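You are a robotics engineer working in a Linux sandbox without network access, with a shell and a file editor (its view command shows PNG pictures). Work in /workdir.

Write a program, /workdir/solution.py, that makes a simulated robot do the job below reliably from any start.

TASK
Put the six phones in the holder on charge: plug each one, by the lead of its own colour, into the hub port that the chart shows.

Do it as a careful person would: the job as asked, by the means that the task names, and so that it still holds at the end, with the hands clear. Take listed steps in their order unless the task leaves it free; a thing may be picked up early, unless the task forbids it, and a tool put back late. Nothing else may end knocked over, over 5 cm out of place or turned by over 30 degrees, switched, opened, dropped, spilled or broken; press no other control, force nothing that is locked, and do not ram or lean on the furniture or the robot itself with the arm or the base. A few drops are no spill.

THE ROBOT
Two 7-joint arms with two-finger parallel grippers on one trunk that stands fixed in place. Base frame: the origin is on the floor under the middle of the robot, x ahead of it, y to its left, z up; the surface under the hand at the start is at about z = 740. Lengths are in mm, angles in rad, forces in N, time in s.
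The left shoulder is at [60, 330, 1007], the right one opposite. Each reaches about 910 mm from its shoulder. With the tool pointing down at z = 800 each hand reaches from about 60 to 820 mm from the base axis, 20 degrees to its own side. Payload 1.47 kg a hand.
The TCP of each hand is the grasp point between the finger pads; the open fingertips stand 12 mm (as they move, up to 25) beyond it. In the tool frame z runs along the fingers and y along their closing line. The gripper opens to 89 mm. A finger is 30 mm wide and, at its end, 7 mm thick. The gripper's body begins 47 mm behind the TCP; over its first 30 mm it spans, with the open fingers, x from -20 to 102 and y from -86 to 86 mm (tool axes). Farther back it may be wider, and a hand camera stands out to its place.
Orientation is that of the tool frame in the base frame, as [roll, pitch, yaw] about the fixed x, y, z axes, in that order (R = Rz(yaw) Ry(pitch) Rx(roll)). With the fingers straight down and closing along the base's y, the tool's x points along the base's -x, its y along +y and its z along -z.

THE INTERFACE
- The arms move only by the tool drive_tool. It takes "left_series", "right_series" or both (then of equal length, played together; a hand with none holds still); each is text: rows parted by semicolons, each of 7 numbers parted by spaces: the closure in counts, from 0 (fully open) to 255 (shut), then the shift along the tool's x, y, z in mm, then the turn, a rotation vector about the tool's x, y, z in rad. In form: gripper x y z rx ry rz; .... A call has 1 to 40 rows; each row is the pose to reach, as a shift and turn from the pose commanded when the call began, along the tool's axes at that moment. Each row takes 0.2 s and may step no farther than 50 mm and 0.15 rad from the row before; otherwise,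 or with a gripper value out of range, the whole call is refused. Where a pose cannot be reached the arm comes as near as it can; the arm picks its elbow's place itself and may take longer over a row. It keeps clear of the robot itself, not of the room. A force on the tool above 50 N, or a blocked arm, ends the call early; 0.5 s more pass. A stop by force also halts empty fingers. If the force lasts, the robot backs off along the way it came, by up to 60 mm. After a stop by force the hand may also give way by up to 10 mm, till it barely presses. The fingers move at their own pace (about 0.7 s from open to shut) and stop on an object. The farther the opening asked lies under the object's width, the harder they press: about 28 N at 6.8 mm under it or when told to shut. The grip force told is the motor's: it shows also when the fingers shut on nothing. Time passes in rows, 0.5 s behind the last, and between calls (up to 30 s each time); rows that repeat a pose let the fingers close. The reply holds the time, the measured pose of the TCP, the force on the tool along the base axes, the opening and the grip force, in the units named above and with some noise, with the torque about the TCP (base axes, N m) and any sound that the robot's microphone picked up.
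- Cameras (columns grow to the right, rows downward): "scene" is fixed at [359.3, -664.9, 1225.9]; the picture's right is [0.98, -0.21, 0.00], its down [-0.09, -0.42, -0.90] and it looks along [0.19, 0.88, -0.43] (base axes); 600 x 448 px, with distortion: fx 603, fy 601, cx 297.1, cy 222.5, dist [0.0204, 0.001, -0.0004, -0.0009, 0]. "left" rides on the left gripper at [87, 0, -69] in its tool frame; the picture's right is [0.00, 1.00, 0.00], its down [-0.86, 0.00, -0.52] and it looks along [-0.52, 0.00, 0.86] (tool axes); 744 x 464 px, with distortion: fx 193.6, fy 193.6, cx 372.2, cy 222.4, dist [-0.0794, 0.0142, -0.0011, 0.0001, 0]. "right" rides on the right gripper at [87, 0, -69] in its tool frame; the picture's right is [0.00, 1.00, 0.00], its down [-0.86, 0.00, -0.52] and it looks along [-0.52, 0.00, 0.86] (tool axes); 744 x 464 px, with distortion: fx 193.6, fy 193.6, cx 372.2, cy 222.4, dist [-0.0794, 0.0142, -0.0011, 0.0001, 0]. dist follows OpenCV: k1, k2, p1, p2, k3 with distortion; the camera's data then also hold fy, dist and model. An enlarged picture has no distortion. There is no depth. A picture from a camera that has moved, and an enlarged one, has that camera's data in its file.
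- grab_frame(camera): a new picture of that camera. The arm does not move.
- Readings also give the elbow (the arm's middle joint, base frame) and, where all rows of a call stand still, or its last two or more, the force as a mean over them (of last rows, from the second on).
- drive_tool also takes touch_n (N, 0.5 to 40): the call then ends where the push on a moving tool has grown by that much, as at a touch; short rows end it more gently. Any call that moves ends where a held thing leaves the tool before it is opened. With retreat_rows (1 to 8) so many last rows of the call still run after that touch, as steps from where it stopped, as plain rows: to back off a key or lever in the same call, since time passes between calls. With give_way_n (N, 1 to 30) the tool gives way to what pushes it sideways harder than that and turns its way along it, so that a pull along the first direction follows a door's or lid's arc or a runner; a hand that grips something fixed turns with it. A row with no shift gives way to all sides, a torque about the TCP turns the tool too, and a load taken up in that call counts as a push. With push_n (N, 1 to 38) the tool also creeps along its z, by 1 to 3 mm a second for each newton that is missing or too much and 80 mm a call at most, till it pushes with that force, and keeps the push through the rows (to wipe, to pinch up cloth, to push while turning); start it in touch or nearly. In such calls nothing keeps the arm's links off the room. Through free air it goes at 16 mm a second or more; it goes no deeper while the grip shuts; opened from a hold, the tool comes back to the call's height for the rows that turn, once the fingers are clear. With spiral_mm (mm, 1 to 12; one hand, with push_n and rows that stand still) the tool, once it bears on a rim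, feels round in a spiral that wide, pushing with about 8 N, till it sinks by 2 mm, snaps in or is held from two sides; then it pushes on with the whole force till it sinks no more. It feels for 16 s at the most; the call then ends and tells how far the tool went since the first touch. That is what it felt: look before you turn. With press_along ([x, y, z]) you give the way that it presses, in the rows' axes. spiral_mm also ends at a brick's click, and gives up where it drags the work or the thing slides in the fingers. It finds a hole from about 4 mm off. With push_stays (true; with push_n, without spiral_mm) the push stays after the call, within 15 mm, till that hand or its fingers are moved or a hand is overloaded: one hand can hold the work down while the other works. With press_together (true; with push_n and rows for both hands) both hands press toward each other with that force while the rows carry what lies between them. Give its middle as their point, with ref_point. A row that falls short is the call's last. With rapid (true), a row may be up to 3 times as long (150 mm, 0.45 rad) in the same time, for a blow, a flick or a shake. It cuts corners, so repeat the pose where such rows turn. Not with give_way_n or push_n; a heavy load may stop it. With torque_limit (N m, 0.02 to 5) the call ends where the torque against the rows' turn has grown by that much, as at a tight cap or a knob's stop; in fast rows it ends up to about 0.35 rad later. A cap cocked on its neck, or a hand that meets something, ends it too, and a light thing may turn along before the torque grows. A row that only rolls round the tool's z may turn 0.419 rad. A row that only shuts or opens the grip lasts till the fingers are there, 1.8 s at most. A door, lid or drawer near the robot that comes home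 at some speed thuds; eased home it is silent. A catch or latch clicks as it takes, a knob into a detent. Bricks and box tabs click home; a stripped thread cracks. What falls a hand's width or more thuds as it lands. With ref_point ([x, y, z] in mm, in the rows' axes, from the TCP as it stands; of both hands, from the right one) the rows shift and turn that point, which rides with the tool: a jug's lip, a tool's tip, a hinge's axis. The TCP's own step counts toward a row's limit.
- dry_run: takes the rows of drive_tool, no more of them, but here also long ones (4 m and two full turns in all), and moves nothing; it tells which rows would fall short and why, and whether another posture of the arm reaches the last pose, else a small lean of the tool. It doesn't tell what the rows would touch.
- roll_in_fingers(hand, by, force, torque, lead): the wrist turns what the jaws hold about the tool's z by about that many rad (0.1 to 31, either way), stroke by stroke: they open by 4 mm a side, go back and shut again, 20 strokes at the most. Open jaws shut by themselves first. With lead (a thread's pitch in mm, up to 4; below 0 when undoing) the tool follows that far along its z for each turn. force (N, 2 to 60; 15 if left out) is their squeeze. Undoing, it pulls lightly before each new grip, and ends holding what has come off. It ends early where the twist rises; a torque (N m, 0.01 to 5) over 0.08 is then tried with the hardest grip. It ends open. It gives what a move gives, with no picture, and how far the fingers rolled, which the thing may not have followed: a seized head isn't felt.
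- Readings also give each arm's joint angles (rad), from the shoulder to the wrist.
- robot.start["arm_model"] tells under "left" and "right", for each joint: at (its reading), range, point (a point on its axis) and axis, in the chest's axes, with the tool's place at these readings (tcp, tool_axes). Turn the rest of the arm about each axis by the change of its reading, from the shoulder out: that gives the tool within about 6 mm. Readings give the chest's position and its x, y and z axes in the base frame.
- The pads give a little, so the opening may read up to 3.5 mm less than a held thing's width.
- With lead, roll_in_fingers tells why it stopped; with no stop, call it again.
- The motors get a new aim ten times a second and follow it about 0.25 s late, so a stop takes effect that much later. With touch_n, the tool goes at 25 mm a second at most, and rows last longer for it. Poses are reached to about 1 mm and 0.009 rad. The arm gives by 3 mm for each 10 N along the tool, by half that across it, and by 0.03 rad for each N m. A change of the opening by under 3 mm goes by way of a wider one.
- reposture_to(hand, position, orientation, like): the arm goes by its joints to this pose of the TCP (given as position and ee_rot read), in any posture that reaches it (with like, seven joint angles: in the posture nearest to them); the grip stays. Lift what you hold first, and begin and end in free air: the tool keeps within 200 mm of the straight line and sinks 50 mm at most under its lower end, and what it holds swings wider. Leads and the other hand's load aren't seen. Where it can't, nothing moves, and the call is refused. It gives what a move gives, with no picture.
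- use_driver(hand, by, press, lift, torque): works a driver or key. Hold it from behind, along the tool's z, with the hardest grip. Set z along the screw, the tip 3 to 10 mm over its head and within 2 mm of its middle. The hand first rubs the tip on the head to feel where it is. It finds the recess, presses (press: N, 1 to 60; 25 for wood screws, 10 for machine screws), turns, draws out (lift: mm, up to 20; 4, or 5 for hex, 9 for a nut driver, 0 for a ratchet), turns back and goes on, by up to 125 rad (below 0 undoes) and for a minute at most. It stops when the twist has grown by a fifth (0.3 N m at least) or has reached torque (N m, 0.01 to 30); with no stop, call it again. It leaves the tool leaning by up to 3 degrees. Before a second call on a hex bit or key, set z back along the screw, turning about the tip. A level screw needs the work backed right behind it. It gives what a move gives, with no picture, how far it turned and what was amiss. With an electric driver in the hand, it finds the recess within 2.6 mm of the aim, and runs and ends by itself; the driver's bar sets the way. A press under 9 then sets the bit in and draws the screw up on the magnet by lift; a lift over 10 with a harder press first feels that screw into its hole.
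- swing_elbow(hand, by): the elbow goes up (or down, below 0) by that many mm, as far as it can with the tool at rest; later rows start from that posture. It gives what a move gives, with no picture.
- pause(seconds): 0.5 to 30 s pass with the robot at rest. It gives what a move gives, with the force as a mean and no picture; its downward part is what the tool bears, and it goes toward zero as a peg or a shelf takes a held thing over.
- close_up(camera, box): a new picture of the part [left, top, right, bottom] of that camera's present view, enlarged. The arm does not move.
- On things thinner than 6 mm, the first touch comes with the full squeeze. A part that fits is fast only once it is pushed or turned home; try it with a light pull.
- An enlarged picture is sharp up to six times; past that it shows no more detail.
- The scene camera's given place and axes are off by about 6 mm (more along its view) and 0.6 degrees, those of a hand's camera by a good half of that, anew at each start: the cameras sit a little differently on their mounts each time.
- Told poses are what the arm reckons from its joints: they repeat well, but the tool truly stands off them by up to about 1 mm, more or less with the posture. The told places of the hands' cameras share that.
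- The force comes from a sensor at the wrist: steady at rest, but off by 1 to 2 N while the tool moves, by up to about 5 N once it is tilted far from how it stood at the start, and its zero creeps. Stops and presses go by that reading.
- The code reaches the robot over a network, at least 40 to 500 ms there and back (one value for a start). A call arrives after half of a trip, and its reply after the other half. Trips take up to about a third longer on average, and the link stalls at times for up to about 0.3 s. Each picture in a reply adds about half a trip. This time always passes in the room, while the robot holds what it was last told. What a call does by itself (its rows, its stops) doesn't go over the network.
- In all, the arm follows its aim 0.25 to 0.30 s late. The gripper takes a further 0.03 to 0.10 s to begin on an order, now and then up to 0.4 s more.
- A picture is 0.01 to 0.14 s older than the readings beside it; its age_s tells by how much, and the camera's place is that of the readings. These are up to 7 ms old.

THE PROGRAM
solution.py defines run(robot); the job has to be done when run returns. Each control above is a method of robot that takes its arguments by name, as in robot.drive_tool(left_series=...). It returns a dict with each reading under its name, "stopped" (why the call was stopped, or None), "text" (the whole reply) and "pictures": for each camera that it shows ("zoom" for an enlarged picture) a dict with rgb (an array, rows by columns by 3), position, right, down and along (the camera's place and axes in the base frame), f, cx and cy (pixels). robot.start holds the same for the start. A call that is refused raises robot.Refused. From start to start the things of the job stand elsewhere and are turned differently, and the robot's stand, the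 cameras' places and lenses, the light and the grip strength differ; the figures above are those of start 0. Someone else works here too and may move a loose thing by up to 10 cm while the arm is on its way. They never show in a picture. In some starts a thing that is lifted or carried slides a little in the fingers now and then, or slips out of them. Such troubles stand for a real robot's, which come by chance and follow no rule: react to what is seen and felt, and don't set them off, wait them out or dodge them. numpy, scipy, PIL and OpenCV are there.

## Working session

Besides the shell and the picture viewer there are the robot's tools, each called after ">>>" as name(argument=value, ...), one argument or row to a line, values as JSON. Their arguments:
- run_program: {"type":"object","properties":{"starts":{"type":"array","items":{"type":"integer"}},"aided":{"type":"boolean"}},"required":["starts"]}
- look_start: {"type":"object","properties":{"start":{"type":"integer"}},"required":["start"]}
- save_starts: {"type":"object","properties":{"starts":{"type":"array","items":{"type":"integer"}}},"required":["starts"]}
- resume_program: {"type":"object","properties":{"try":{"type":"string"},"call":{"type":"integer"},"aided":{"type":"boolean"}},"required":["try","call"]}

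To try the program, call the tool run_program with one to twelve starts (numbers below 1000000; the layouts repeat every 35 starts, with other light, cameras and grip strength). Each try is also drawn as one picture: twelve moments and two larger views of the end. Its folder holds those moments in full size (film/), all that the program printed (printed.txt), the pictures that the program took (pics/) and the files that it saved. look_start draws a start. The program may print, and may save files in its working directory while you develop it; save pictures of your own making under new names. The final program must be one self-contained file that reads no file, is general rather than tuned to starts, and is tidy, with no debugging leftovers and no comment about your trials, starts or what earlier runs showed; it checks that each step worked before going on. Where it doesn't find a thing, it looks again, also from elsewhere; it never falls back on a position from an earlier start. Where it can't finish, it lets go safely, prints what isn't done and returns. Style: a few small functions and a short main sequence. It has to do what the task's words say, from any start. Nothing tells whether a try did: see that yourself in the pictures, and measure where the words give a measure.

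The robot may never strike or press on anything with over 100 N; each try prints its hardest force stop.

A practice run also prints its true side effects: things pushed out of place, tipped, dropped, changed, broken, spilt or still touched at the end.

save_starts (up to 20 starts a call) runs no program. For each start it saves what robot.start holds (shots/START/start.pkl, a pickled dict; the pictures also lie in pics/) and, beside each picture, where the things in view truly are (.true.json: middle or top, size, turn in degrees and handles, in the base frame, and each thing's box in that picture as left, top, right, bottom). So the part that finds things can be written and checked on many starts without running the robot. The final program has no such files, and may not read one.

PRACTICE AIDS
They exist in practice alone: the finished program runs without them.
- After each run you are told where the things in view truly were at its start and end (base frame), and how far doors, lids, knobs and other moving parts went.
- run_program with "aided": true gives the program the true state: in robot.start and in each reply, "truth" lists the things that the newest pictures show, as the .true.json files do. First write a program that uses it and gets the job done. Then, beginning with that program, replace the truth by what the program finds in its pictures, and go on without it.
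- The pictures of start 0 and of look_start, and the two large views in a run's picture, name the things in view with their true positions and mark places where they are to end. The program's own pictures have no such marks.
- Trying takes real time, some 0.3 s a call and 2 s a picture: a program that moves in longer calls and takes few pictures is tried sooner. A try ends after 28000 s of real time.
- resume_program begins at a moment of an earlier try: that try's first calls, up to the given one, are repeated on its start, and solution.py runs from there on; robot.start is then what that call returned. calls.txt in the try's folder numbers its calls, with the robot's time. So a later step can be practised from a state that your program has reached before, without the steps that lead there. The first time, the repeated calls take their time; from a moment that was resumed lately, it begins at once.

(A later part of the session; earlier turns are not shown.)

```bash
cd /workdir; cat mk.sh; wc -l src/*.py
```

```text
#!/bin/bash
cd /workdir; cat src/a_head.py src/dev.py src/[b-y]_*.py $1 src/z_dev.py > solution.py; python3 -m py_compile solution.py
   48 src/a_head.py
  235 src/b_arm.py
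   74 src/c_view.py
   44 src/d_bench.py
  119 src/d_hub.py
   30 src/dev.py
  172 src/e_plug.py
   27 src/f_lead.py
   81 src/f_survey.py
  126 src/g_pick.py
  107 src/h_hang.py
  144 src/i_seat.py
   29 src/y_main.py
   20 src/z_dev.py
 1256 total
```

```bash
cd /workdir; cat src/a_head.py src/dev.py src/b_arm.py src/c_view.py
```

```text
import itertools
from collections import namedtuple

import cv2
import numpy as np
from scipy.optimize import least_squares, linear_sum_assignment
from scipy.spatial.transform import Rotation as Rot

X, Y, Z = np.eye(3)
TABLE = 740.0
PAINTS = {"red": (0.62, 0.17, 0.15), "blue": (0.16, 0.28, 0.54), "green": (0.19, 0.47, 0.27),
          "yellow": (0.88, 0.71, 0.13), "purple": (0.52, 0.35, 0.75), "white": (1.0, 1.0, 1.0)}

# A plug: width, thickness and length of its body, radius of its edges, length of its tip, size of its socket.
Kind = namedtuple("Kind", "name width thick length radius tip socket")
WIDE = Kind("wide", 16.05, 9.0, 28.0, 1.9, 9.0, (6.6, 14.2))
FLAT = Kind("flat", 13.1, 8.0, 26.0, 1.9, 7.0, (5.0, 10.5))
ROUND = Kind("round", 10.15, 10.15, 27.5, 5.07, 12.0, (4.8, 4.8))
BEVEL = 1.8
PORTS = np.outer(85 - 34 * np.arange(6), Y)


class Setback(Exception):
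    """A step did not work out."""


def need(outcome, otherwise):
    """The outcome of a step, which has to be a good one."""
    if not outcome:
        raise Setback(otherwise)
    return outcome


def unit(v):
    return np.asarray(v, float) / np.linalg.norm(v)


def turn(vector):
    return Rot.from_rotvec(vector).as_matrix()


def frame(z, x):
    """The rotation with this z axis whose x axis lies nearest to x."""
    z = unit(z)
    x = unit(x - z * np.dot(x, z))
    return np.column_stack([x, np.cross(z, x), z])


import pickle, time
_T0 = time.time()
_LOG = open('log.txt', 'w') if __name__ != 'lib' else None
def note(*a):
    print(*a, file=_LOG, flush=True)
def log(kind, h, p, R, extra=''):
    e = '' if R is None else np.round(Rot.from_matrix(h.R.T @ R).as_rotvec(), 3)
    note(f"  {kind} {h.side[0]} t={h.reply['t']} rt={time.time()-_T0:.0f} p={h.p} err={'' if p is None else np.round(h.p - p, 1)} {e} F={h.force} w={h.width} q={np.round(h.q,2)} {extra}", (h.stopped or '')[:160], *[f'{k}: {v}' for k, v in h.reply.items() if not k.startswith(('left', 'right', 'chest', 'text', 'truth', 'stopped', 'pictures', 'arm_model')) and k != 't'])
def dump(name, v, **kw):
    d = dict(v.__dict__); d['paints'] = {}; ok, d['rgb'] = cv2.imencode('.png', v.rgb[..., ::-1]); d.update(kw)
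    for k in ('plugs',):
        if k in d: d[k] = [(p.colour, p.kind.name, p.at, p.axes, p.score) for p in d[k]]
    if 'guess' in d: p = d['guess']; d['guess'] = (p.colour, p.kind.name, p.at, p.axes, p.score)
    pickle.dump(d, open(name + '.pkl', 'wb'))


_N = [0]
def tag():
    _N[0] += 1
    return f'{_N[0]:03d}'
def brief(p):
    a = p.axes[:, 0]
    return f"{p.colour} {p.kind.name} {np.round(p.at, 1)} yaw={np.degrees(np.arctan2(a[1], a[0])):.0f} dip={np.degrees(np.arcsin(-a[2])):.0f} roll={np.degrees(np.arcsin(p.axes[2, 1])):.0f} s={p.score:.2f}"
def truth_of(view, p, hand=None):
    for t in (hand.reply.get('truth') if hand else view.truths) or []:
        if t['name'] == f"{p.colour} {'wide' if p.kind is WIDE else 'small'} plug":
            return f"TRUE {t['centre']} yaw {t['yaw']} tilt {t['tilt']} z {t['foot_top_z']}" + ('' if hand else f" err {np.round(p.at + p.axes[:, 0] * (p.kind.tip - t['size'][2] / 2) - t['centre'], 1)}")
    return ''


ARM = np.s_[-6:]  # Of the balls that cover an arm, those behind its hand.


class Chain:
    """Kinematics of one arm."""

    def __init__(self, start, side):
        model = start["arm_model"][side]
        chest, origin = np.array(start["chest axes"]).T, np.array(start["chest position"])
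        self.zero, self.range = np.array(model["at"]), np.array(model["range"])
        self.range[3] = 0.75, 3.08  # The elbow is kept from being stretched out or folded up.
        self.points = np.array(model["point"]) @ chest.T + origin
        self.axes = np.array([unit(chest @ a) for a in model["axis"]])
        self.tcp, self.tool = chest @ model["tcp"] + origin, chest @ np.array(model["tool_axes"]).T

    def forward(self, q):
        """The TCP, the tool's axes and each joint's point and axis, for one posture or an array of them."""
        steps = turn(((q - self.zero)[..., None] * self.axes).reshape(-1, 3)).reshape(*q.shape, 3, 3)
        R, t, points, axes = np.broadcast_to(np.eye(3), (*q.shape[:-1], 3, 3)), 0, [], []
        for point, axis, step in zip(self.points, self.axes, np.moveaxis(steps, -3, 0)):
            points.append(R @ point + t)
            axes.append(R @ axis)
            R = R @ step
            t = points[-1] - R @ point
        return R @ self.tcp + t, R @ self.tool, np.array(points), np.array(axes)

    def inverse(self, p, R, seed, wall):
        """Joints near the seed for a pose, clear of their limits and of the wall, and how far they miss it."""
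        q, low, high = seed.copy(), self.range[:, 0] + 0.3, self.range[:, 1] - 0.3
        stay = np.array([1, 1, 4, 1, 1, 1, 1.0])
        for _ in range(60):
            at, tool, points, axes = self.forward(q)
            miss = np.r_[p - at, 300 * Rot.from_matrix(R @ tool.T).as_rotvec()]
            J = np.vstack([np.cross(axes, at - points).T, 300 * axes.T])
            over = np.clip(q, low, high) - q
            elbow = points[3] + 100 * axes[3]
            outward, beyond = np.cross(axes, elbow - points)[:, 1] * (np.arange(7) < 3), elbow[1] + 75 - wall
            H = J.T @ J + np.diag(stay + 400 * (over != 0) + 30) + 0.01 * np.outer(outward, outward) * (beyond > 0)
            step = np.linalg.solve(H, J.T @ miss + stay * (seed - q) + 400 * over - 0.01 * outward * max(beyond, 0))
            q = q + step * min(1, 0.4 / np.abs(step).max())
            if np.abs(step).max() < 1e-3:
                break
        return q, np.linalg.norm(miss)

    def legal(self, q):
        return (q > self.range[:, 0] + 0.12).all() and (q < self.range[:, 1] - 0.12).all()

    def elbow(self, q):
        return self.forward(q)[2][3]

    def strain(self, q):
        """How awkward a posture is: near a limit, wrist straight, elbow low or far out."""
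        elbow = self.elbow(q)
        room = np.minimum(q - self.range[:, 0], self.range[:, 1] - q)
        shortfalls = [*(6 * (0.45 - room)), 8 * (0.4 - abs(q[5])), (1080 - elbow[2]) / 50, (abs(elbow[1]) - 400) / 25]
        return np.sum(np.maximum(shortfalls, 0) ** 2) + 0.2 * q[2] ** 2

    def postures(self, p, R, wall):
        """All distinct postures that reach a pose."""
        wrist = p - 247 * R[:, 2] - self.points[0]
        heading, found = np.arctan2(wrist[1], wrist[0]) * self.axes[0, 2], []
        wrists = (0, 1), (0, -0.7), (1.7, 0.9), (-1.7, 0.9)
        arms = [(swivel, 0.3, *wrist) for swivel in (0, 0.9, -0.9) for wrist in wrists] + [(-1.1, 1, -2.3, 0.6), (1.1, 1, 2.3, 0.6)]
        for swivel, q2, q5, q6 in arms:
            seed = np.array([heading - swivel, q2, swivel, 1.9, q5, q6, 0])
            _, tool, _, axes = self.forward(seed)
            roll = np.arctan2(np.cross(tool[:, 0], R[:, 0]) @ axes[6], tool[:, 0] @ R[:, 0])
            for seed[6] in [roll] + [roll - 2 * np.pi * np.sign(roll)] * int(abs(roll) > 2.3):
                q, miss = self.inverse(p, R, seed, wall)
                if miss < 2.5 and self.legal(q) and all(np.abs(q - other).max() > 0.4 for other in found):
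                    found.append(q)
        return found

    def balls(self, q, opening):
        """Middles and radii of balls that cover the hand, the wrist and the elbow."""
        p, R, points, axes = self.forward(q)
        middles, radii = hand_balls(p, R, opening)
        arm = [points[5] + 45 * axes[5], points[5] - 45 * axes[5], (points[3] + 2 * points[5]) / 3,
               (2 * points[3] + points[5]) / 3, points[3], points[3] + 100 * axes[3]]
        return np.concatenate([middles, np.stack(arm, -2)], -2), np.r_[radii, 45, 45, 55, 55, 55, 55]

    def effort(self, q0, q1):
        """How much the joints and the tool turn between two postures."""
        tools = Rot.from_matrix(self.forward(np.linspace(q0, q1, 9))[1])
        return 0.05 * np.abs(q1 - q0).sum() + 0.5 * (tools[1:] * tools[:-1].inv()).magnitude().sum()


def between(postures, count):
    """The postures with so many steps from each to the next."""
    return np.vstack([np.linspace(a, b, count, endpoint=False) for a, b in zip(postures, postures[1:])] + [postures[-1]])


def hand_balls(p, R, opening):
    half = opening / 2
    side = [(11, half + 3.5, 20, 4), (-11, half + 3.5, 20, 4), (8, half + 7, 8, 7.5), (-8, half + 7, 8, 7.5),
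            (0, half + 6, -16, 14), (0, 0.7 * half + 44, -42, 12), (0, 26, -68, 27), (0, 20, -115, 34)]
    balls = np.array([(x, s * y, z, r) for x, y, z, r in side for s in (1, -1)]
                     + [(-40, 0, -98, 24), (95, 0, -80, 24), (0, 0, -175, 45), (0, 0, -247, 45)])
    return p[..., None, :] + balls[:, :3] @ R.swapaxes(-1, -2), balls[:, 3]


class Hand:
    """One arm with its gripper and camera."""

    def __init__(self, robot, side, bench):
        self.robot, self.side, self.bench, self.chain = robot, side, bench, Chain(robot.start, side)
        self.sign, self.closure, self.other = 1 if side == "left" else -1, 0, None
        self.held, self.firm = None, False  # The plug in the tool's frame, and whether it can be plugged in like that.
        self.mount, self.white = np.zeros(6), np.full(3, 210.0)
        self.read(robot.start)
        self.lens = robot.start["pictures"][side]
        eye, axes = View(self.lens, self).told
        self.camera = self.R.T @ (eye - self.p), self.R.T @ axes

    def read(self, reply):
        get = lambda name: np.array(reply[f"{self.side}_{name}"], float)
        self.p, self.R = get("position"), Rot.from_euler("xyz", get("ee_rot")).as_matrix()
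        self.q, self.force, self.width = get("joint angles"), get("force"), float(get("width"))
        self.stopped, self.heard = reply["stopped"], reply.get("heard") or ""
        self.reply = reply #DEV

    def hear(self, reply):
        """Takes in the readings after a move, which must not have lost a plug or run into something."""
        lost = []
        for hand in (self, self.other):
            hand.read(reply)
            if hand.held and hand.width < 1.2:
                hand.held = lost.append(hand)
        need(not lost, "a plug slipped out of the fingers")
        need("limit" not in (self.stopped or ""), "the hand ran into something")

    def move(self, p=None, R=None, opening=None, step=35.0, rest=0, **options):
        """A straight move of the TCP, after which `rest` rows stand still."""
        if opening is not None:
            self.closure = int(np.clip(round(255 * (1 - opening / 88.7)), 0, 255))
        shift = np.zeros(3) if p is None else self.R.T @ (p - self.p)
        spin = np.zeros(3) if R is None else Rot.from_matrix(self.R.T @ R).as_rotvec()
        count = int(min(40 - rest, max(np.linalg.norm(shift) / step, np.linalg.norm(spin) / 0.14) + 1))
        shares = [*np.linspace(0, 1, count + 1)[1:], *[1] * rest]
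        rows = [f"{self.closure} " + " ".join(f"{v:.4f}" for v in s * np.r_[shift, spin]) for s in shares]
        self.hear(self.robot.drive_tool(**{f"{self.side}_series": "; ".join(rows)}, **options))
        log('move', self, p, R, options) #DEV

    def room(self, q):
        """How far each part of the arm stays from solid things and the other arm, and from the finished leads."""
        middles, radii = self.chain.balls(q, self.width)
        others, sizes = (part[-12:] for part in self.other.chain.balls(self.other.q, self.other.width))
        apart = (np.linalg.norm(middles[..., None, :] - others, axis=-1) - sizes - 55).min(-1)
        solid = np.min([distance(middles, self.bench.boxes), middles[..., 2] - TABLE, apart], axis=0)
        return np.array([solid, distance(middles, self.bench.arches)]) - radii

    def reaches(self, p, R, q, margin, parts=slice(None)):
        """Whether the arm gets from a posture to a pose nearby, and keeps so far from solid things there."""
        q, miss = self.chain.inverse(p, R, q, self.bench.wall)
        return miss < 3 and self.chain.legal(q) and self.room(q)[0, parts].min() > margin

    def route(self, goal, arch):
        """Postures on a clear way to a goal posture, on which the TCP arches up by about so much; or None."""
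        shares, chain = np.linspace(0, 1, 7)[:, None], self.chain
        line = self.q + shares * (goal - self.q)
        start, finish = chain.forward(line[[0, -1]])[0]
        wanted = start + shares * (finish - start) + 4 * arch * shares * (1 - shares) * Z
        least = np.minimum(self.room(line[[0, -1]]).min(1, keepdims=True), 22) - 8
        bent = lambda v: line + np.pad(v.reshape(-1, 7), ((1, 1), (0, 0)))

        def costs(v):
            q = bent(v)
            tight = np.maximum(least + 6 - self.room(between(q, 3)), 0)
            beyond = q - np.clip(q, chain.range[:, 0] + 0.12, chain.range[:, 1] - 0.12)
            terms = np.diff(q, axis=0), (chain.forward(q)[0] - wanted) / 200, tight / 10, 10 * beyond
            return np.concatenate([term.ravel() for term in terms])

        def direct(q):
            stray = np.linalg.norm(chain.forward(np.linspace(q[0], q[-1], len(q)))[0] - chain.forward(q)[0], axis=1)
            return stray.max() < 35 and (self.room(np.linspace(q[0], q[-1], 6 * len(q))) > least).all()

        easy = direct(line) and np.linalg.norm(chain.forward(line)[0] - wanted, axis=1).max() < 45
        q = line if easy else bent(least_squares(costs, np.zeros(35), max_nfev=12, ftol=0.01).x)
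        route = []
        while len(q) > 1:
            stop = next((i for i in range(len(q) - 1, 0, -1) if direct(q[:i + 1])), None)
            if stop is None:
                return None
            route.append(q[stop])
            q = q[stop:]
        return route

    def reposture(self, q, pose=None, splits=3):
        """One move by the joints, in halves if it is refused as a whole; tells whether it got there."""
        p, R = pose or self.chain.forward(q)[:2]
        try:
            self.hear(self.robot.reposture_to(hand=self.side, position=p.tolist(), like=q.tolist(),
                                              orientation=Rot.from_matrix(R).as_euler("xyz").tolist()))
        except self.robot.Refused as why: #DEV
            note('REFUSED', splits, self.side, self.q, q, str(why)[:200]) #DEV
            return splits > 0 and self.reposture((self.q + q) / 2, None, splits - 1) and self.reposture(q, pose, splits - 1) #DEV
        except self.robot.Refused:
            return splits > 0 and self.reposture((self.q + q) / 2, None, splits - 1) and self.reposture(q, pose, splits - 1)
        log('repo', self, p, R, np.round(q - self.q, 2)) #DEV
        return not self.stopped

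    def travel(self, p, R, goals=None):
        """A move through free air to a pose; tells whether it got there."""
        goals = self.chain.postures(p, R, self.bench.wall) if goals is None else goals
        goals = [q for q in goals if self.room(q)[0].min() > 3]
        for goal in sorted(goals, key=lambda q: self.chain.strain(q) + self.chain.effort(self.q, q))[:3]:
            route = self.route(goal, 0) or self.route(goal, 150)
            if not route: note('NOROUTE', self.side, self.q, goal) #DEV
            if route and all(self.reposture(q) for q in route[:-1]) and self.reposture(goal, (p, R)):
                return True
        note('NOTRAVEL', self.side, p, R.ravel(), len(goals)) #DEV
        return False

    def shift(self, p, R):
        """A short move through free air that keeps the arm's posture; tells whether it got there."""
        return self.reaches(p, R, self.q, 3) and self.travel(p, R, [self.chain.inverse(p, R, self.q, self.bench.wall)[0]])

    def aim(self, eye, target, up=X):
        """Carries the camera to a place from which it looks at a target."""
        R = frame(target - eye, np.cross(target - eye, up)) @ self.camera[1].T
        return self.travel(eye - R @ self.camera[0], R)

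    def look(self, points, margin=6):
        """An enlarged picture that holds the given points."""
        whole = View(self.lens, self)
        whole.told = self.p + self.R @ self.camera[0], self.R @ self.camera[1]
        pixels, size = whole.place(self.mount).project(points), np.array(whole.rgb.shape[1::-1], float)
        half = size * np.clip(np.max((np.ptp(pixels, axis=0) / 2 + margin) / size), 1 / 12, 0.4)
        middle = np.clip((pixels.min(0) + pixels.max(0)) / 2, half, size - half)
        box = [int(round(v)) for v in (*(middle - half), *(middle + half))]
        reply = self.robot.close_up(camera=self.side, box=box)
        self.reply = {**self.reply, 'truth': reply.get('truth')} #DEV
        return View(reply["pictures"]["zoom"], self)


class View:
    """A picture of a hand's camera, placed with the correction of that camera's mount."""

    def __init__(self, picture, hand):
        self.rgb, self.white, self.paints = np.asarray(picture["rgb"]), hand.white, {}
        self.focal = np.array([picture["f"], picture.get("fy", picture["f"])])
        self.centre = np.array([picture["cx"], picture["cy"]])
        self.dist = np.array(picture.get("dist", np.zeros(5)), float)
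        self.told = np.array(picture["position"]), np.column_stack([picture[k] for k in ("right", "down", "along")])
        self.place(hand.mount)
        self.tool, self.mount, self.truths = (hand.p.copy(), hand.R.copy()), hand.mount.copy(), hand.reply.get('truth') #DEV

    def place(self, mount):
        self.eye, self.axes = self.told[0] + self.told[1] @ mount[:3], self.told[1] @ turn(mount[3:])
        return self

    def project(self, points):
        local = (np.asarray(points, float) - self.eye) @ self.axes
        xy = local[..., :2] / np.maximum(local[..., 2:], 1)
        r2 = np.minimum((xy ** 2).sum(-1, keepdims=True), 9)
        k1, k2, p1, p2, _ = self.dist
        xy = xy * (1 + k1 * r2 + k2 * r2 ** 2 + 2 * (xy @ [p2, p1])[..., None]) + r2 * [p2, p1]
        return xy * self.focal + self.centre

    def ray(self, point):
        return unit(point - self.eye)

    def shows(self, points):
        pixels = self.project(points)
        return ((pixels > 0) & (pixels < self.rgb.shape[1::-1])).all(-1)

    def sample(self, points, image):
        return pick(image, self.project(points))

    def paint(self, colour):
        """For each pixel about 1 where it shows that colour, and about 0 elsewhere."""
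        if colour not in self.paints:
            rgb = cv2.GaussianBlur(self.rgb.astype(np.float32), (0, 0), 0.7) / self.white
            light = rgb.mean(-1)
            tint = (rgb - light[..., None]) / (light[..., None] + 0.04)
            if colour == "white":
                amount = light * (2.9 - 5.4 * np.linalg.norm(tint, axis=-1)) - 0.5
            else:
                hue = np.array(PAINTS[colour]) / np.mean(PAINTS[colour]) - 1
                along, across = tint @ unit(hue), tint @ unit(np.cross(hue, np.ones(3)))
                amount = (along - 1.3 * abs(across)) / np.linalg.norm(hue) * 1.4
            self.paints[colour] = np.clip(amount, 0, 1).astype(np.float32)
        return self.paints[colour]


def pick(image, pixels):
    flat = pixels.reshape(-1, pixels.shape[-2], 2).astype(np.float32)
    values = cv2.remap(image, flat, None, cv2.INTER_LINEAR, borderMode=cv2.BORDER_REPLICATE)
    return values.reshape(pixels.shape[:-1] + image.shape[2:])


def sheet(middle, half_height, half_width, step, up=X, left=Y):
    """A grid of points in a plane, laid out like a picture of it."""
    rows = step * np.arange(round(half_height / step), -round(half_height / step) - 1, -1)[:, None, None]
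    columns = step * np.arange(round(half_width / step), -round(half_width / step) - 1, -1)[None, :, None]
    return middle + rows * up + columns * left


def best_match(image, pattern, grid):
    """The grid point on which a pattern fits the image best, and how well."""
    _, score, _, (column, row) = cv2.minMaxLoc(cv2.matchTemplate(image, pattern, cv2.TM_CCOEFF_NORMED))
    return grid[row + pattern.shape[0] // 2, column + pattern.shape[1] // 2], score


def around(middle, *half):
    """The corners of a box."""
    return middle + np.array(list(itertools.product(*[(-h, h) for h in half])))
```

```bash
cd /workdir; cat src/d_bench.py src/d_hub.py src/e_plug.py src/f_lead.py
```

```text
def distance(points, boxes):
    """How far points lie from the nearest of some boxes; below zero within one."""
    out = np.maximum(boxes[:, 0] - points[..., None, :], points[..., None, :] - boxes[:, 1])
    return (np.linalg.norm(np.maximum(out, 0), axis=-1) + np.minimum(out.max(-1), 0)).min(-1)


def block(top, low, high):
    """A box that stands on the floor, with its sides and top given from a point."""
    return [[*(top[:2] + low), 0], top + high]


class Bench:
    """What stands on the table, as boxes: the solid things, and the arches of the finished leads."""

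    def __init__(self):
        self.hub, self.heading, self.wall, self.leads = None, 0.0, 450.0, []
        self.boxes = self.arches = np.full((1, 2, 3), -1e4)

    def update(self):
        hub, tops = self.hub, np.array([lead.phone.at for lead in self.leads]).reshape(-1, 3)
        self.wall = hub[1] + 435
        boxes = [block(hub, [-41, -107], [31, 107, 0]), block(hub, [130, -229], [192, 229, 16]),
                 block(hub, [275, -330], [900, 900, 900]), block(hub, [-900, 435], [900, 900, 900]),
                 block(hub, [-170, -900], [900, -385, -5])]
        boxes += [block(top, [-8, -38], [8, 38, 0]) for top in tops]
        for way in (1, -1):
            if ((tops[:, 1] - hub[1]) * way > 0).sum() < len(PAINTS) / 2:
                boxes.append(block(hub + 112 * way * Y, [150, -112], [172, 112, 102]))
        for end in (end for lead in self.leads for end in lead.ends if end.done):
            boxes += [block(end.at, [-5, -8], [5, 8, 36]), block(end.at, [-2, -2], [2, 2, 75])]
        arches = [block(at, [-35, -40], [35, 40, 85]) for lead in self.leads if lead.done
                  for at in np.linspace(lead.port.at, lead.phone.at, 3)]
        self.boxes, self.arches = np.array(boxes), np.array(arches or boxes[:1])

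    def landing(self, eye, point, height):
        """Where a thing of that height would lie if it shows in line with a point; None if it would hang."""
        levels = np.arange(TABLE + 70, TABLE - 0.5, -1.0)
        line = eye + (point - eye) * ((levels + height - eye[2]) / (point[2] - eye[2]))[:, None]
        inside = np.r_[distance(line - height * Z, self.boxes) < 0, True]
        at = line[max(inside.argmax() - 1, 0)]
        resting = at[2] < TABLE + 1 + height or distance(at - (height + 2) * Z, self.boxes) < -0.5
        return at if resting and distance(np.linspace(at + 3 * Z, eye, 80), self.boxes).min() > 0 else None


def find_hub(view):
    """Rough middle of the hub's row of ports, and how well it matches."""
    grid = sheet(np.array([560, 60, TABLE + 35]), 240, 400, 2.0)
    x, y, _ = sheet(np.zeros(3), 56, 124, 2.0).transpose(2, 0, 1)
    pattern = ((x > -40) & (x < 30) & (abs(y) < 106)).astype(np.float32)
    pattern[(abs(x) < 4) & (abs(y) < 94) & (abs(y % 34 - 17) < 7)] = -1
    return best_match(view.sample(grid, view.rgb.min(-1).astype(np.float32)), pattern, grid)


def find_socket(view, guess, kind, colour, reach):
    """The socket near a guessed place on a level face of that colour, and how well it matches."""
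    half = np.array(kind.socket) / 2
    grid = sheet(guess, *(half + 1.6 + reach), 0.2)
    offsets = abs(sheet(np.zeros(3), *(half + 1.6), 0.2)[..., :2] / half)
    pattern = ((np.linalg.norm(offsets, axis=-1) if kind is ROUND else offsets.max(-1)) > 1).astype(np.float32)
    soften = lambda image: cv2.GaussianBlur(image, (0, 0), 2.5)
    return best_match(soften(view.sample(grid, view.paint(colour))), soften(pattern), grid)


def hub_white(view, hub):
    """The colour in which a camera shows the white top of the hub."""
    pixels = view.sample(sheet(hub - 5 * X, 28, 96, 2.0), view.rgb).reshape(-1, 3).astype(float)
    return np.median(pixels[pixels.sum(1) >= np.median(pixels.sum(1))], axis=0)


def fit_ports(views, hub):
    """The camera's mount and the hub's place and turn that agree best with the ports in several views."""
    seen = []
    for view in views:
        rough, _ = hub_near(view, hub)
        for port in PORTS:
            at, score = find_socket(view, rough + port, WIDE, "white", 7)
            if score > 0.8:
                seen.append((view, port, view.project(at), np.linalg.norm(at - view.eye) / view.focal[0]))

    def misses(v):
        off = [(view.place(v[:6]).project(v[6:9] + turn(Z * v[9]) @ port) - pixel) * scale / 0.3
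               for view, port, pixel, scale in seen]
        return np.r_[np.ravel(off), v[:3] / 2.5, v[3:6] / 0.005, (v[6:9] - hub) / [30, 30, 0.8], v[9]]

    fit = least_squares(misses, np.r_[np.zeros(6), hub, 0], loss="soft_l1", x_scale="jac")
    note('ports', len(seen), np.round(fit.x, 3), 'rms', np.std(fit.fun[:2 * len(seen)]) * 0.3) #DEV
    return fit.x[:6], fit.x[6:9], fit.x[9], len(seen)


def hub_near(view, hub):
    """The middle of the row of ports near a guessed place."""
    grid = sheet(hub, 24, 116, 0.5)
    x, y, _ = sheet(np.zeros(3), 8, 100, 0.5).transpose(2, 0, 1)
    pattern = 1 - ((abs(x) < 3.3) & (abs(y % 34 - 17) < 7.1)).astype(np.float32)
    return best_match(view.sample(grid, view.paint("white")), pattern, grid)


def crossing(sightings):
    """The point nearest to the lines from some eyes through some points, and how far it lies from them."""
    across = np.array([np.eye(3) - np.outer(unit(at - eye), unit(at - eye)) for eye, at in sightings])
    eyes = np.array([eye for eye, _ in sightings])
    point = np.linalg.solve(across.sum(0), np.einsum("nij,nj->i", across, eyes))
    return point, np.linalg.norm(np.einsum("nij,nj->ni", across, point - eyes), axis=1).max()


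def phone_socket(view, hub, colour):
    """The socket in the top of the phone of that colour: its place at a guessed height, its kind and its score."""
    grid = sheet(hub + [160, 0, 95], 55, 290, 1.0)
    x, y, _ = abs(sheet(np.zeros(3), 10, 22, 1.0)).transpose(2, 0, 1)
    pattern = ((x < 5.5) & ((x > 2.5) | (y > 4))).astype(np.float32)
    paint = view.sample(grid, view.paint(colour)) * view.shows(grid)
    top = grid.reshape(-1, 3)[cv2.filter2D(paint, -1, pattern - 0.7 * (x > 8)).argmax()]
    return max(((*find_socket(view, top, kind, colour, [4, 28]), kind) for kind in (FLAT, ROUND)), key=lambda s: s[1])


def find_phones(views, hub):
    """Place and kind of the socket of each phone that two views agree on."""
    phones = {}
    for colour in PAINTS:
        seen = [(view.eye, *phone_socket(view, hub, colour)) for view in views]
        seen = sorted((s for s in seen if s[2] > 0.85), key=lambda s: -s[2])
        for first, second in itertools.combinations(seen, 2):
            at, miss = crossing([first[:2], second[:2]])
            if miss < 1 and 70 < at[2] - hub[2] < 120:
                phones[colour] = at, first[3]
                note('phone', colour, np.round(at - hub, 1), first[3].name, round(miss, 2), round(first[2], 2), round(second[2], 2)) #DEV
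                break
    return phones


def chart_digits(view):
    """The six digits of the chart: the mask of each, and the pixels on the line that leads to it."""
    light = cv2.GaussianBlur(view.rgb.max(-1), (0, 0), 0.8).astype(np.float32)
    paper = cv2.morphologyEx(light, cv2.MORPH_CLOSE, np.ones((25, 25), np.uint8))
    _, labels, stats, _ = cv2.connectedComponentsWithStats((light < 0.55 * paper).astype(np.uint8))
    digits = []
    for label, (left, top, width, height, area) in enumerate(stats):
        box = np.s_[top:top + height, left:left + width]
        if 0.5 < width / height < 0.95 and 0.3 < area / (width * height) < 0.8 and paper[box].min() > 0.6 * paper.max():
            line = sheet(np.array([left + width / 2, top - 0.5 * height]), 0.15 * height, 0.3 * height, 1, Y[:2], X[:2])
            digits.append(((labels[box] == label).astype(np.float32), line))
    digits = sorted(digits, key=lambda digit: -len(digit[0]))[:6]
    return digits if len(digits) == 6 and len(digits[5][0]) > 0.8 * len(digits[0][0]) else None


def read_chart(chart, hub_view, ports):
    """The port for each colour: the one whose printed digit matches that at the end of the colour's line."""
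    digits = chart_digits(chart)
    if digits is None:
        return None
    ink = 255 - hub_view.rgb.max(-1).astype(np.float32)
    printed = [hub_view.sample(sheet(port - 23 * X, 14, 11, 0.4), ink) for port in ports]
    glyphs = [cv2.resize(mask, (round(44 * mask.shape[1] / len(mask)), 44)) for mask, _ in digits]
    alike = np.array([[cv2.matchTemplate(p, np.pad(g, 4), cv2.TM_CCOEFF_NORMED).max() for p in printed] for g in glyphs])
    tinted = np.array([[np.percentile(pick(chart.paint(colour), line), 90) * (colour != "white") for _, line in digits]
                       for colour in PAINTS])
    port_of, digit_of = (linear_sum_assignment(-table)[1] for table in (alike, tinted))
    note('chart', np.round(alike[range(6), port_of], 2), np.round(tinted[range(6), digit_of], 2), port_of[digit_of] + 1) #DEV
    if np.median(alike[range(6), port_of]) < 0.65 or np.sort(tinted[range(6), digit_of])[1] < 0.4:
        return None
    return dict(zip(PAINTS, ports[port_of[digit_of]]))


# A plug's place is the middle of its body's front face; its axes are its way, its width and its thickness.
Plug = namedtuple("Plug", "colour kind at axes score", defaults=[0.0])
HANGING = [10, 10, 10, 0.4, 0.2, 0.2]


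def body_points(kind):
    """Points on the rounded rims of a plug's body, in its own axes."""
    angles = np.radians(np.arange(7.5, 360, 15))
    ways = np.c_[np.cos(angles), np.sin(angles)]
    core = np.sign(ways) * (np.array([kind.width, kind.thick]) / 2 - kind.radius)
    rims = []
    for bend in np.radians([0, 30, 60, 90]):
        back, rim = BEVEL * (1 - np.sin(bend)), core + ways * (kind.radius - BEVEL * (1 - np.cos(bend)))
        rims += [np.c_[np.full(len(rim), x), rim] for x in (-back, back - kind.length)]
    return np.vstack(rims)


def outline(view, plug, count=72):
    """Evenly spread points on the body's outline in a view, in its own axes, with their outward ways."""
    points = body_points(plug.kind)
    pixels = view.project(plug.at + points @ plug.axes.T)
    hull = cv2.convexHull(pixels.astype(np.float32), returnPoints=False)[:, 0]
    hull = np.r_[hull, hull[0]]
    sides = np.diff(pixels[hull], axis=0)
    run = np.r_[0, np.cumsum(np.linalg.norm(sides, axis=1))]
    marks = (np.arange(count) + 0.5) / count * run[-1]
    way = sides[np.searchsorted(run, marks) - 1]
    normals = np.c_[way[:, 1], -way[:, 0]] / np.linalg.norm(way, axis=1, keepdims=True)
    return np.column_stack([np.interp(marks, run, column) for column in points[hull].T]), normals


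def edges(view, colour, pixels, normals, reach):
    """How many pixels out along each normal the colour ends, and how plainly."""
    steps = np.linspace(-reach, reach, 41)
    lines = pixels[:, None] + steps[:, None] * normals[:, None]
    gap = max(1.5, reach / 8) * normals[:, None]
    paint, rgb = view.paint(colour), view.rgb.astype(np.float32)
    jump = np.linalg.norm(pick(rgb, lines - 0.6 * gap) - pick(rgb, lines + 0.6 * gap), axis=-1)
    ends = np.clip(pick(paint, lines - 2 * gap) - pick(paint, lines + 2 * gap), 0, 1)
    best = (jump * ends ** 2 * (1 - 0.5 * (steps / reach) ** 2)).argmax(1)
    return steps[best], ends[np.arange(len(best)), best]


def outline_misses(view, plug, reach, between_fingers):
    """How far a shifted plug's outline lies from the edges near this one's, in units of blur, and their plainness."""
    scale = view.focal[0] / ((plug.at - view.eye) @ view.axes[:, 2])
    points, normals = outline(view, plug)
    points, normals = (part[abs(normals[:, 1]) >= 0.8 * between_fingers] for part in (points, normals))
    pixels, blur = view.project(plug.at + points @ plug.axes.T), 0.5 + 0.05 * scale
    out, plain = edges(view, plug.colour, pixels, normals, max(reach * scale, 2.0))
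    misses = lambda plug: (((view.project(plug.at + points @ plug.axes.T) - pixels) * normals).sum(1) - out) / blur
    return misses, plain, np.full(len(plain), max(1, reach * scale / 6 / blur))


def fit_plug(views, guess, slack, between_fingers=False):
    """The plug whose outline fits some views best; slack tells how freely it shifts and turns about its own axes."""
    middle, stiff, v = guess.axes[:, 0] * -guess.kind.length / 2, 1 / np.square(slack), np.zeros(6)

    def moved(v):
        spin = turn(guess.axes @ v[3:])
        return guess._replace(at=guess.at + guess.axes @ v[:3] + middle - spin @ middle, axes=spin @ guess.axes)

    for reach in (3.5, 2, 1.2, 0.8):
        misses, plain, loose = zip(*(outline_misses(view, moved(v), reach, between_fingers) for view in views))
        plain, loose = np.concatenate(plain), np.concatenate(loose)
        off = lambda v: np.concatenate([miss(moved(v)) for miss in misses])
        for _ in range(4):
            now = off(v)
            J = np.column_stack([(off(v + 1e-3 * e) - now) / 1e-3 for e in np.eye(6)])
            weight = plain / (loose ** 2 + now ** 2) / 4
            v = v - np.linalg.solve(J.T * weight @ J + np.diag(stiff), J.T * weight @ now + stiff * v)
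    return moved(v)._replace(score=np.mean(np.minimum(2 * plain, 1) * np.exp(-0.5 * off(v) ** 2)))


def likely_places(image, shown):
    """Rows, columns and headings at which a map of paint, one pixel a millimetre, looks like a lying plug."""
    x, y, _ = sheet(np.zeros(3), 28, 28, 1.0).transpose(2, 0, 1)
    headings, scores = np.radians(np.arange(0, 180, 15)), []
    for heading in headings:
        along, across = abs(x * np.cos(heading) + y * np.sin(heading)), abs(y * np.cos(heading) - x * np.sin(heading))
        body = (along < 13) & (across < 5)
        beside = (along < 22) & (across > np.where(along < 18, 10, 4.5)) & (across < 13)
        scores.append(cv2.filter2D(image, -1, (body / body.sum() - beside / beside.sum()).astype(np.float32)))
    best = np.max(scores, axis=0) * cv2.erode(shown.astype(np.uint8), np.ones((25, 25)))
    while best.max() > 0.33:
        row, column = np.unravel_index(best.argmax(), best.shape)
        cv2.circle(best, (int(column), int(row)), 10, 0, -1)
        yield row, column, headings[np.argmax([score[row, column] for score in scores])]


def middle_of(plug):
    return plug.at - plug.kind.length / 2 * plug.axes[:, 0]


def level_axes(plug):
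    """The plug's way on the table, the way across it, and up."""
    return frame(Z, plug.axes[:, 0])


def spans(plug):
    """How broad and how high the plug lies."""
    kind, (c, s) = plug.kind, abs(plug.axes[2, :0:-1])
    core = np.array([kind.width, kind.thick]) - 2 * kind.radius
    return core @ [[c, s], [s, c]] + 2 * kind.radius


def on_edge(plug):
    return plug.kind is not ROUND and abs(plug.axes[2, 1]) > 0.6


def footprint(plug, ahead, half_length, half_width):
    """Points in a level strip along a lying plug, about a place so far ahead of its front."""
    return sheet(plug.at + ahead * plug.axes[:, 0], half_length, half_width, 1.0, *level_axes(plug).T[:2])


def facing(view, plug):
    """The plug turned so that its lead is behind it; scored down unless its colour fills it and ends at its tip."""
    paint = lambda *strip: view.sample(footprint(*strip), view.paint(plug.colour))
    tail = lambda plug: paint(plug, -plug.kind.length - 11, 8, 2).max(1).mean()
    other = plug._replace(at=plug.at - plug.kind.length * plug.axes[:, 0], axes=plug.axes * [-1, -1, 1])
    best = max(plug, other, key=tail)
    filled = paint(best, -plug.kind.length / 2, 11, 3).mean()
    beyond = paint(best, 15, 2, 4).max(1).mean()
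    return best._replace(score=best.score * min(1, 0.4 + tail(best)) * min(1, 0.3 + filled) * (1 - 0.5 * beyond))


def settle(view, colour, kinds, middle, way):
    """The best fit of any of the kinds, flat or on edge, to a plug that lies about there."""
    fits = []
    for kind, roll, shift in itertools.product(kinds, (0, np.pi / 2), (-5, 0, 5)):
        if not (roll and kind is ROUND):
            raised = (view.eye - middle) / (view.eye - middle)[2] * (kind.width - kind.thick) / 2 * (roll > 0)
            guess = Plug(colour, kind, middle + raised + way * (kind.length / 2 + shift), frame(Z, way) @ turn(X * roll))
            fit = facing(view, fit_plug([view], guess, [5, 2, 5, 0.1, 0.2, 0.08] if roll else [5, 5, 2, 0.1, 0.08, 0.2]))
            fits.append(fit._replace(score=fit.score + 0.008 * (spans(fit)[0] - WIDE.width) - 0.05 * (roll > 0)))
    return max(fits, key=lambda plug: plug.score)


def distinct(plugs):
    """The plugs without those that lie where a better one does."""
    kept = []
    for plug in sorted(plugs, key=lambda plug: -plug.score):
        if all(np.linalg.norm(middle_of(plug) - middle_of(other)) > 11 for other in kept):
            kept.append(plug)
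    return kept


def lying_plugs(view, bench, colour, kinds):
    """The plugs of one colour that a view shows lying about, the plainest first."""
    grid = sheet(np.array([*bench.hub[:2] + [30, 30], TABLE + 5]), 250, 410, 1.0)
    found = []
    for row, column, heading in likely_places(view.sample(grid, view.paint(colour)), view.shows(grid)):
        middle = bench.landing(view.eye, grid[row, column], 4.5)
        if middle is not None and not (colour == "white" and np.all(abs(middle - bench.hub) < [45, 110, 15])):
            found.append(settle(view, colour, kinds, middle, turn(Z * heading)[:, 0]))
        if len(found) == 8:
            break
    return distinct(plug for plug in found if plug.score > 0.3)
def hanging_plug(view, end, spot, way):
    """The plug of an end that hangs about a spot, seen along a level way; or None."""
    left = np.cross(Z, way)
    grid = sheet(spot + 20 * Z, 125, 80, 1.0, Z, left)
    places = likely_places(view.sample(grid, view.paint(end.colour)), view.shows(grid))
    fits = []
    for row, column, heading in itertools.islice(places, 2):
        down = (np.cos(heading) * Z + np.sin(heading) * left) * -np.sign(np.cos(heading))
        for roll in np.radians([0] if end.kind is ROUND else [0, 45, -45, 90]):
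            axes = frame(turn(down * roll) @ -way, down)
            fits.append(fit_plug([view], Plug(end.colour, end.kind, grid[row, column] + 13 * down, axes), HANGING))
    return max((plug for plug in fits if plug.score > 0.5), key=lambda plug: plug.score, default=None)


class End:
    """One plug of a lead, with the socket that it belongs in, the colour round that socket and its hand."""

    def __init__(self, hand, colour, kind, at, face):
        self.hand, self.colour, self.kind, self.at, self.face, self.done = hand, colour, kind, at, face, False

    def __str__(self):
        return f"the {self.colour} lead's plug for the {'hub' if self.kind is WIDE else 'phone'}"


class Lead:
    """A lead with its two ends, the hub's first, and the hand on whose side it lies."""

    def __init__(self, hand, colour, port, socket, kind):
        self.hand, self.colour, self.setbacks, self.trouble, self.tried, self.given_up = hand, colour, 0, None, [], False
        self.port, self.phone = End(hand.other, colour, WIDE, port, "white"), End(hand, colour, kind, socket, colour)
        self.ends = [self.port, self.phone]

    @property
    def loose(self):
        return [end for end in self.ends if not end.done]

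    @property
    def done(self):
        return not self.loose
```

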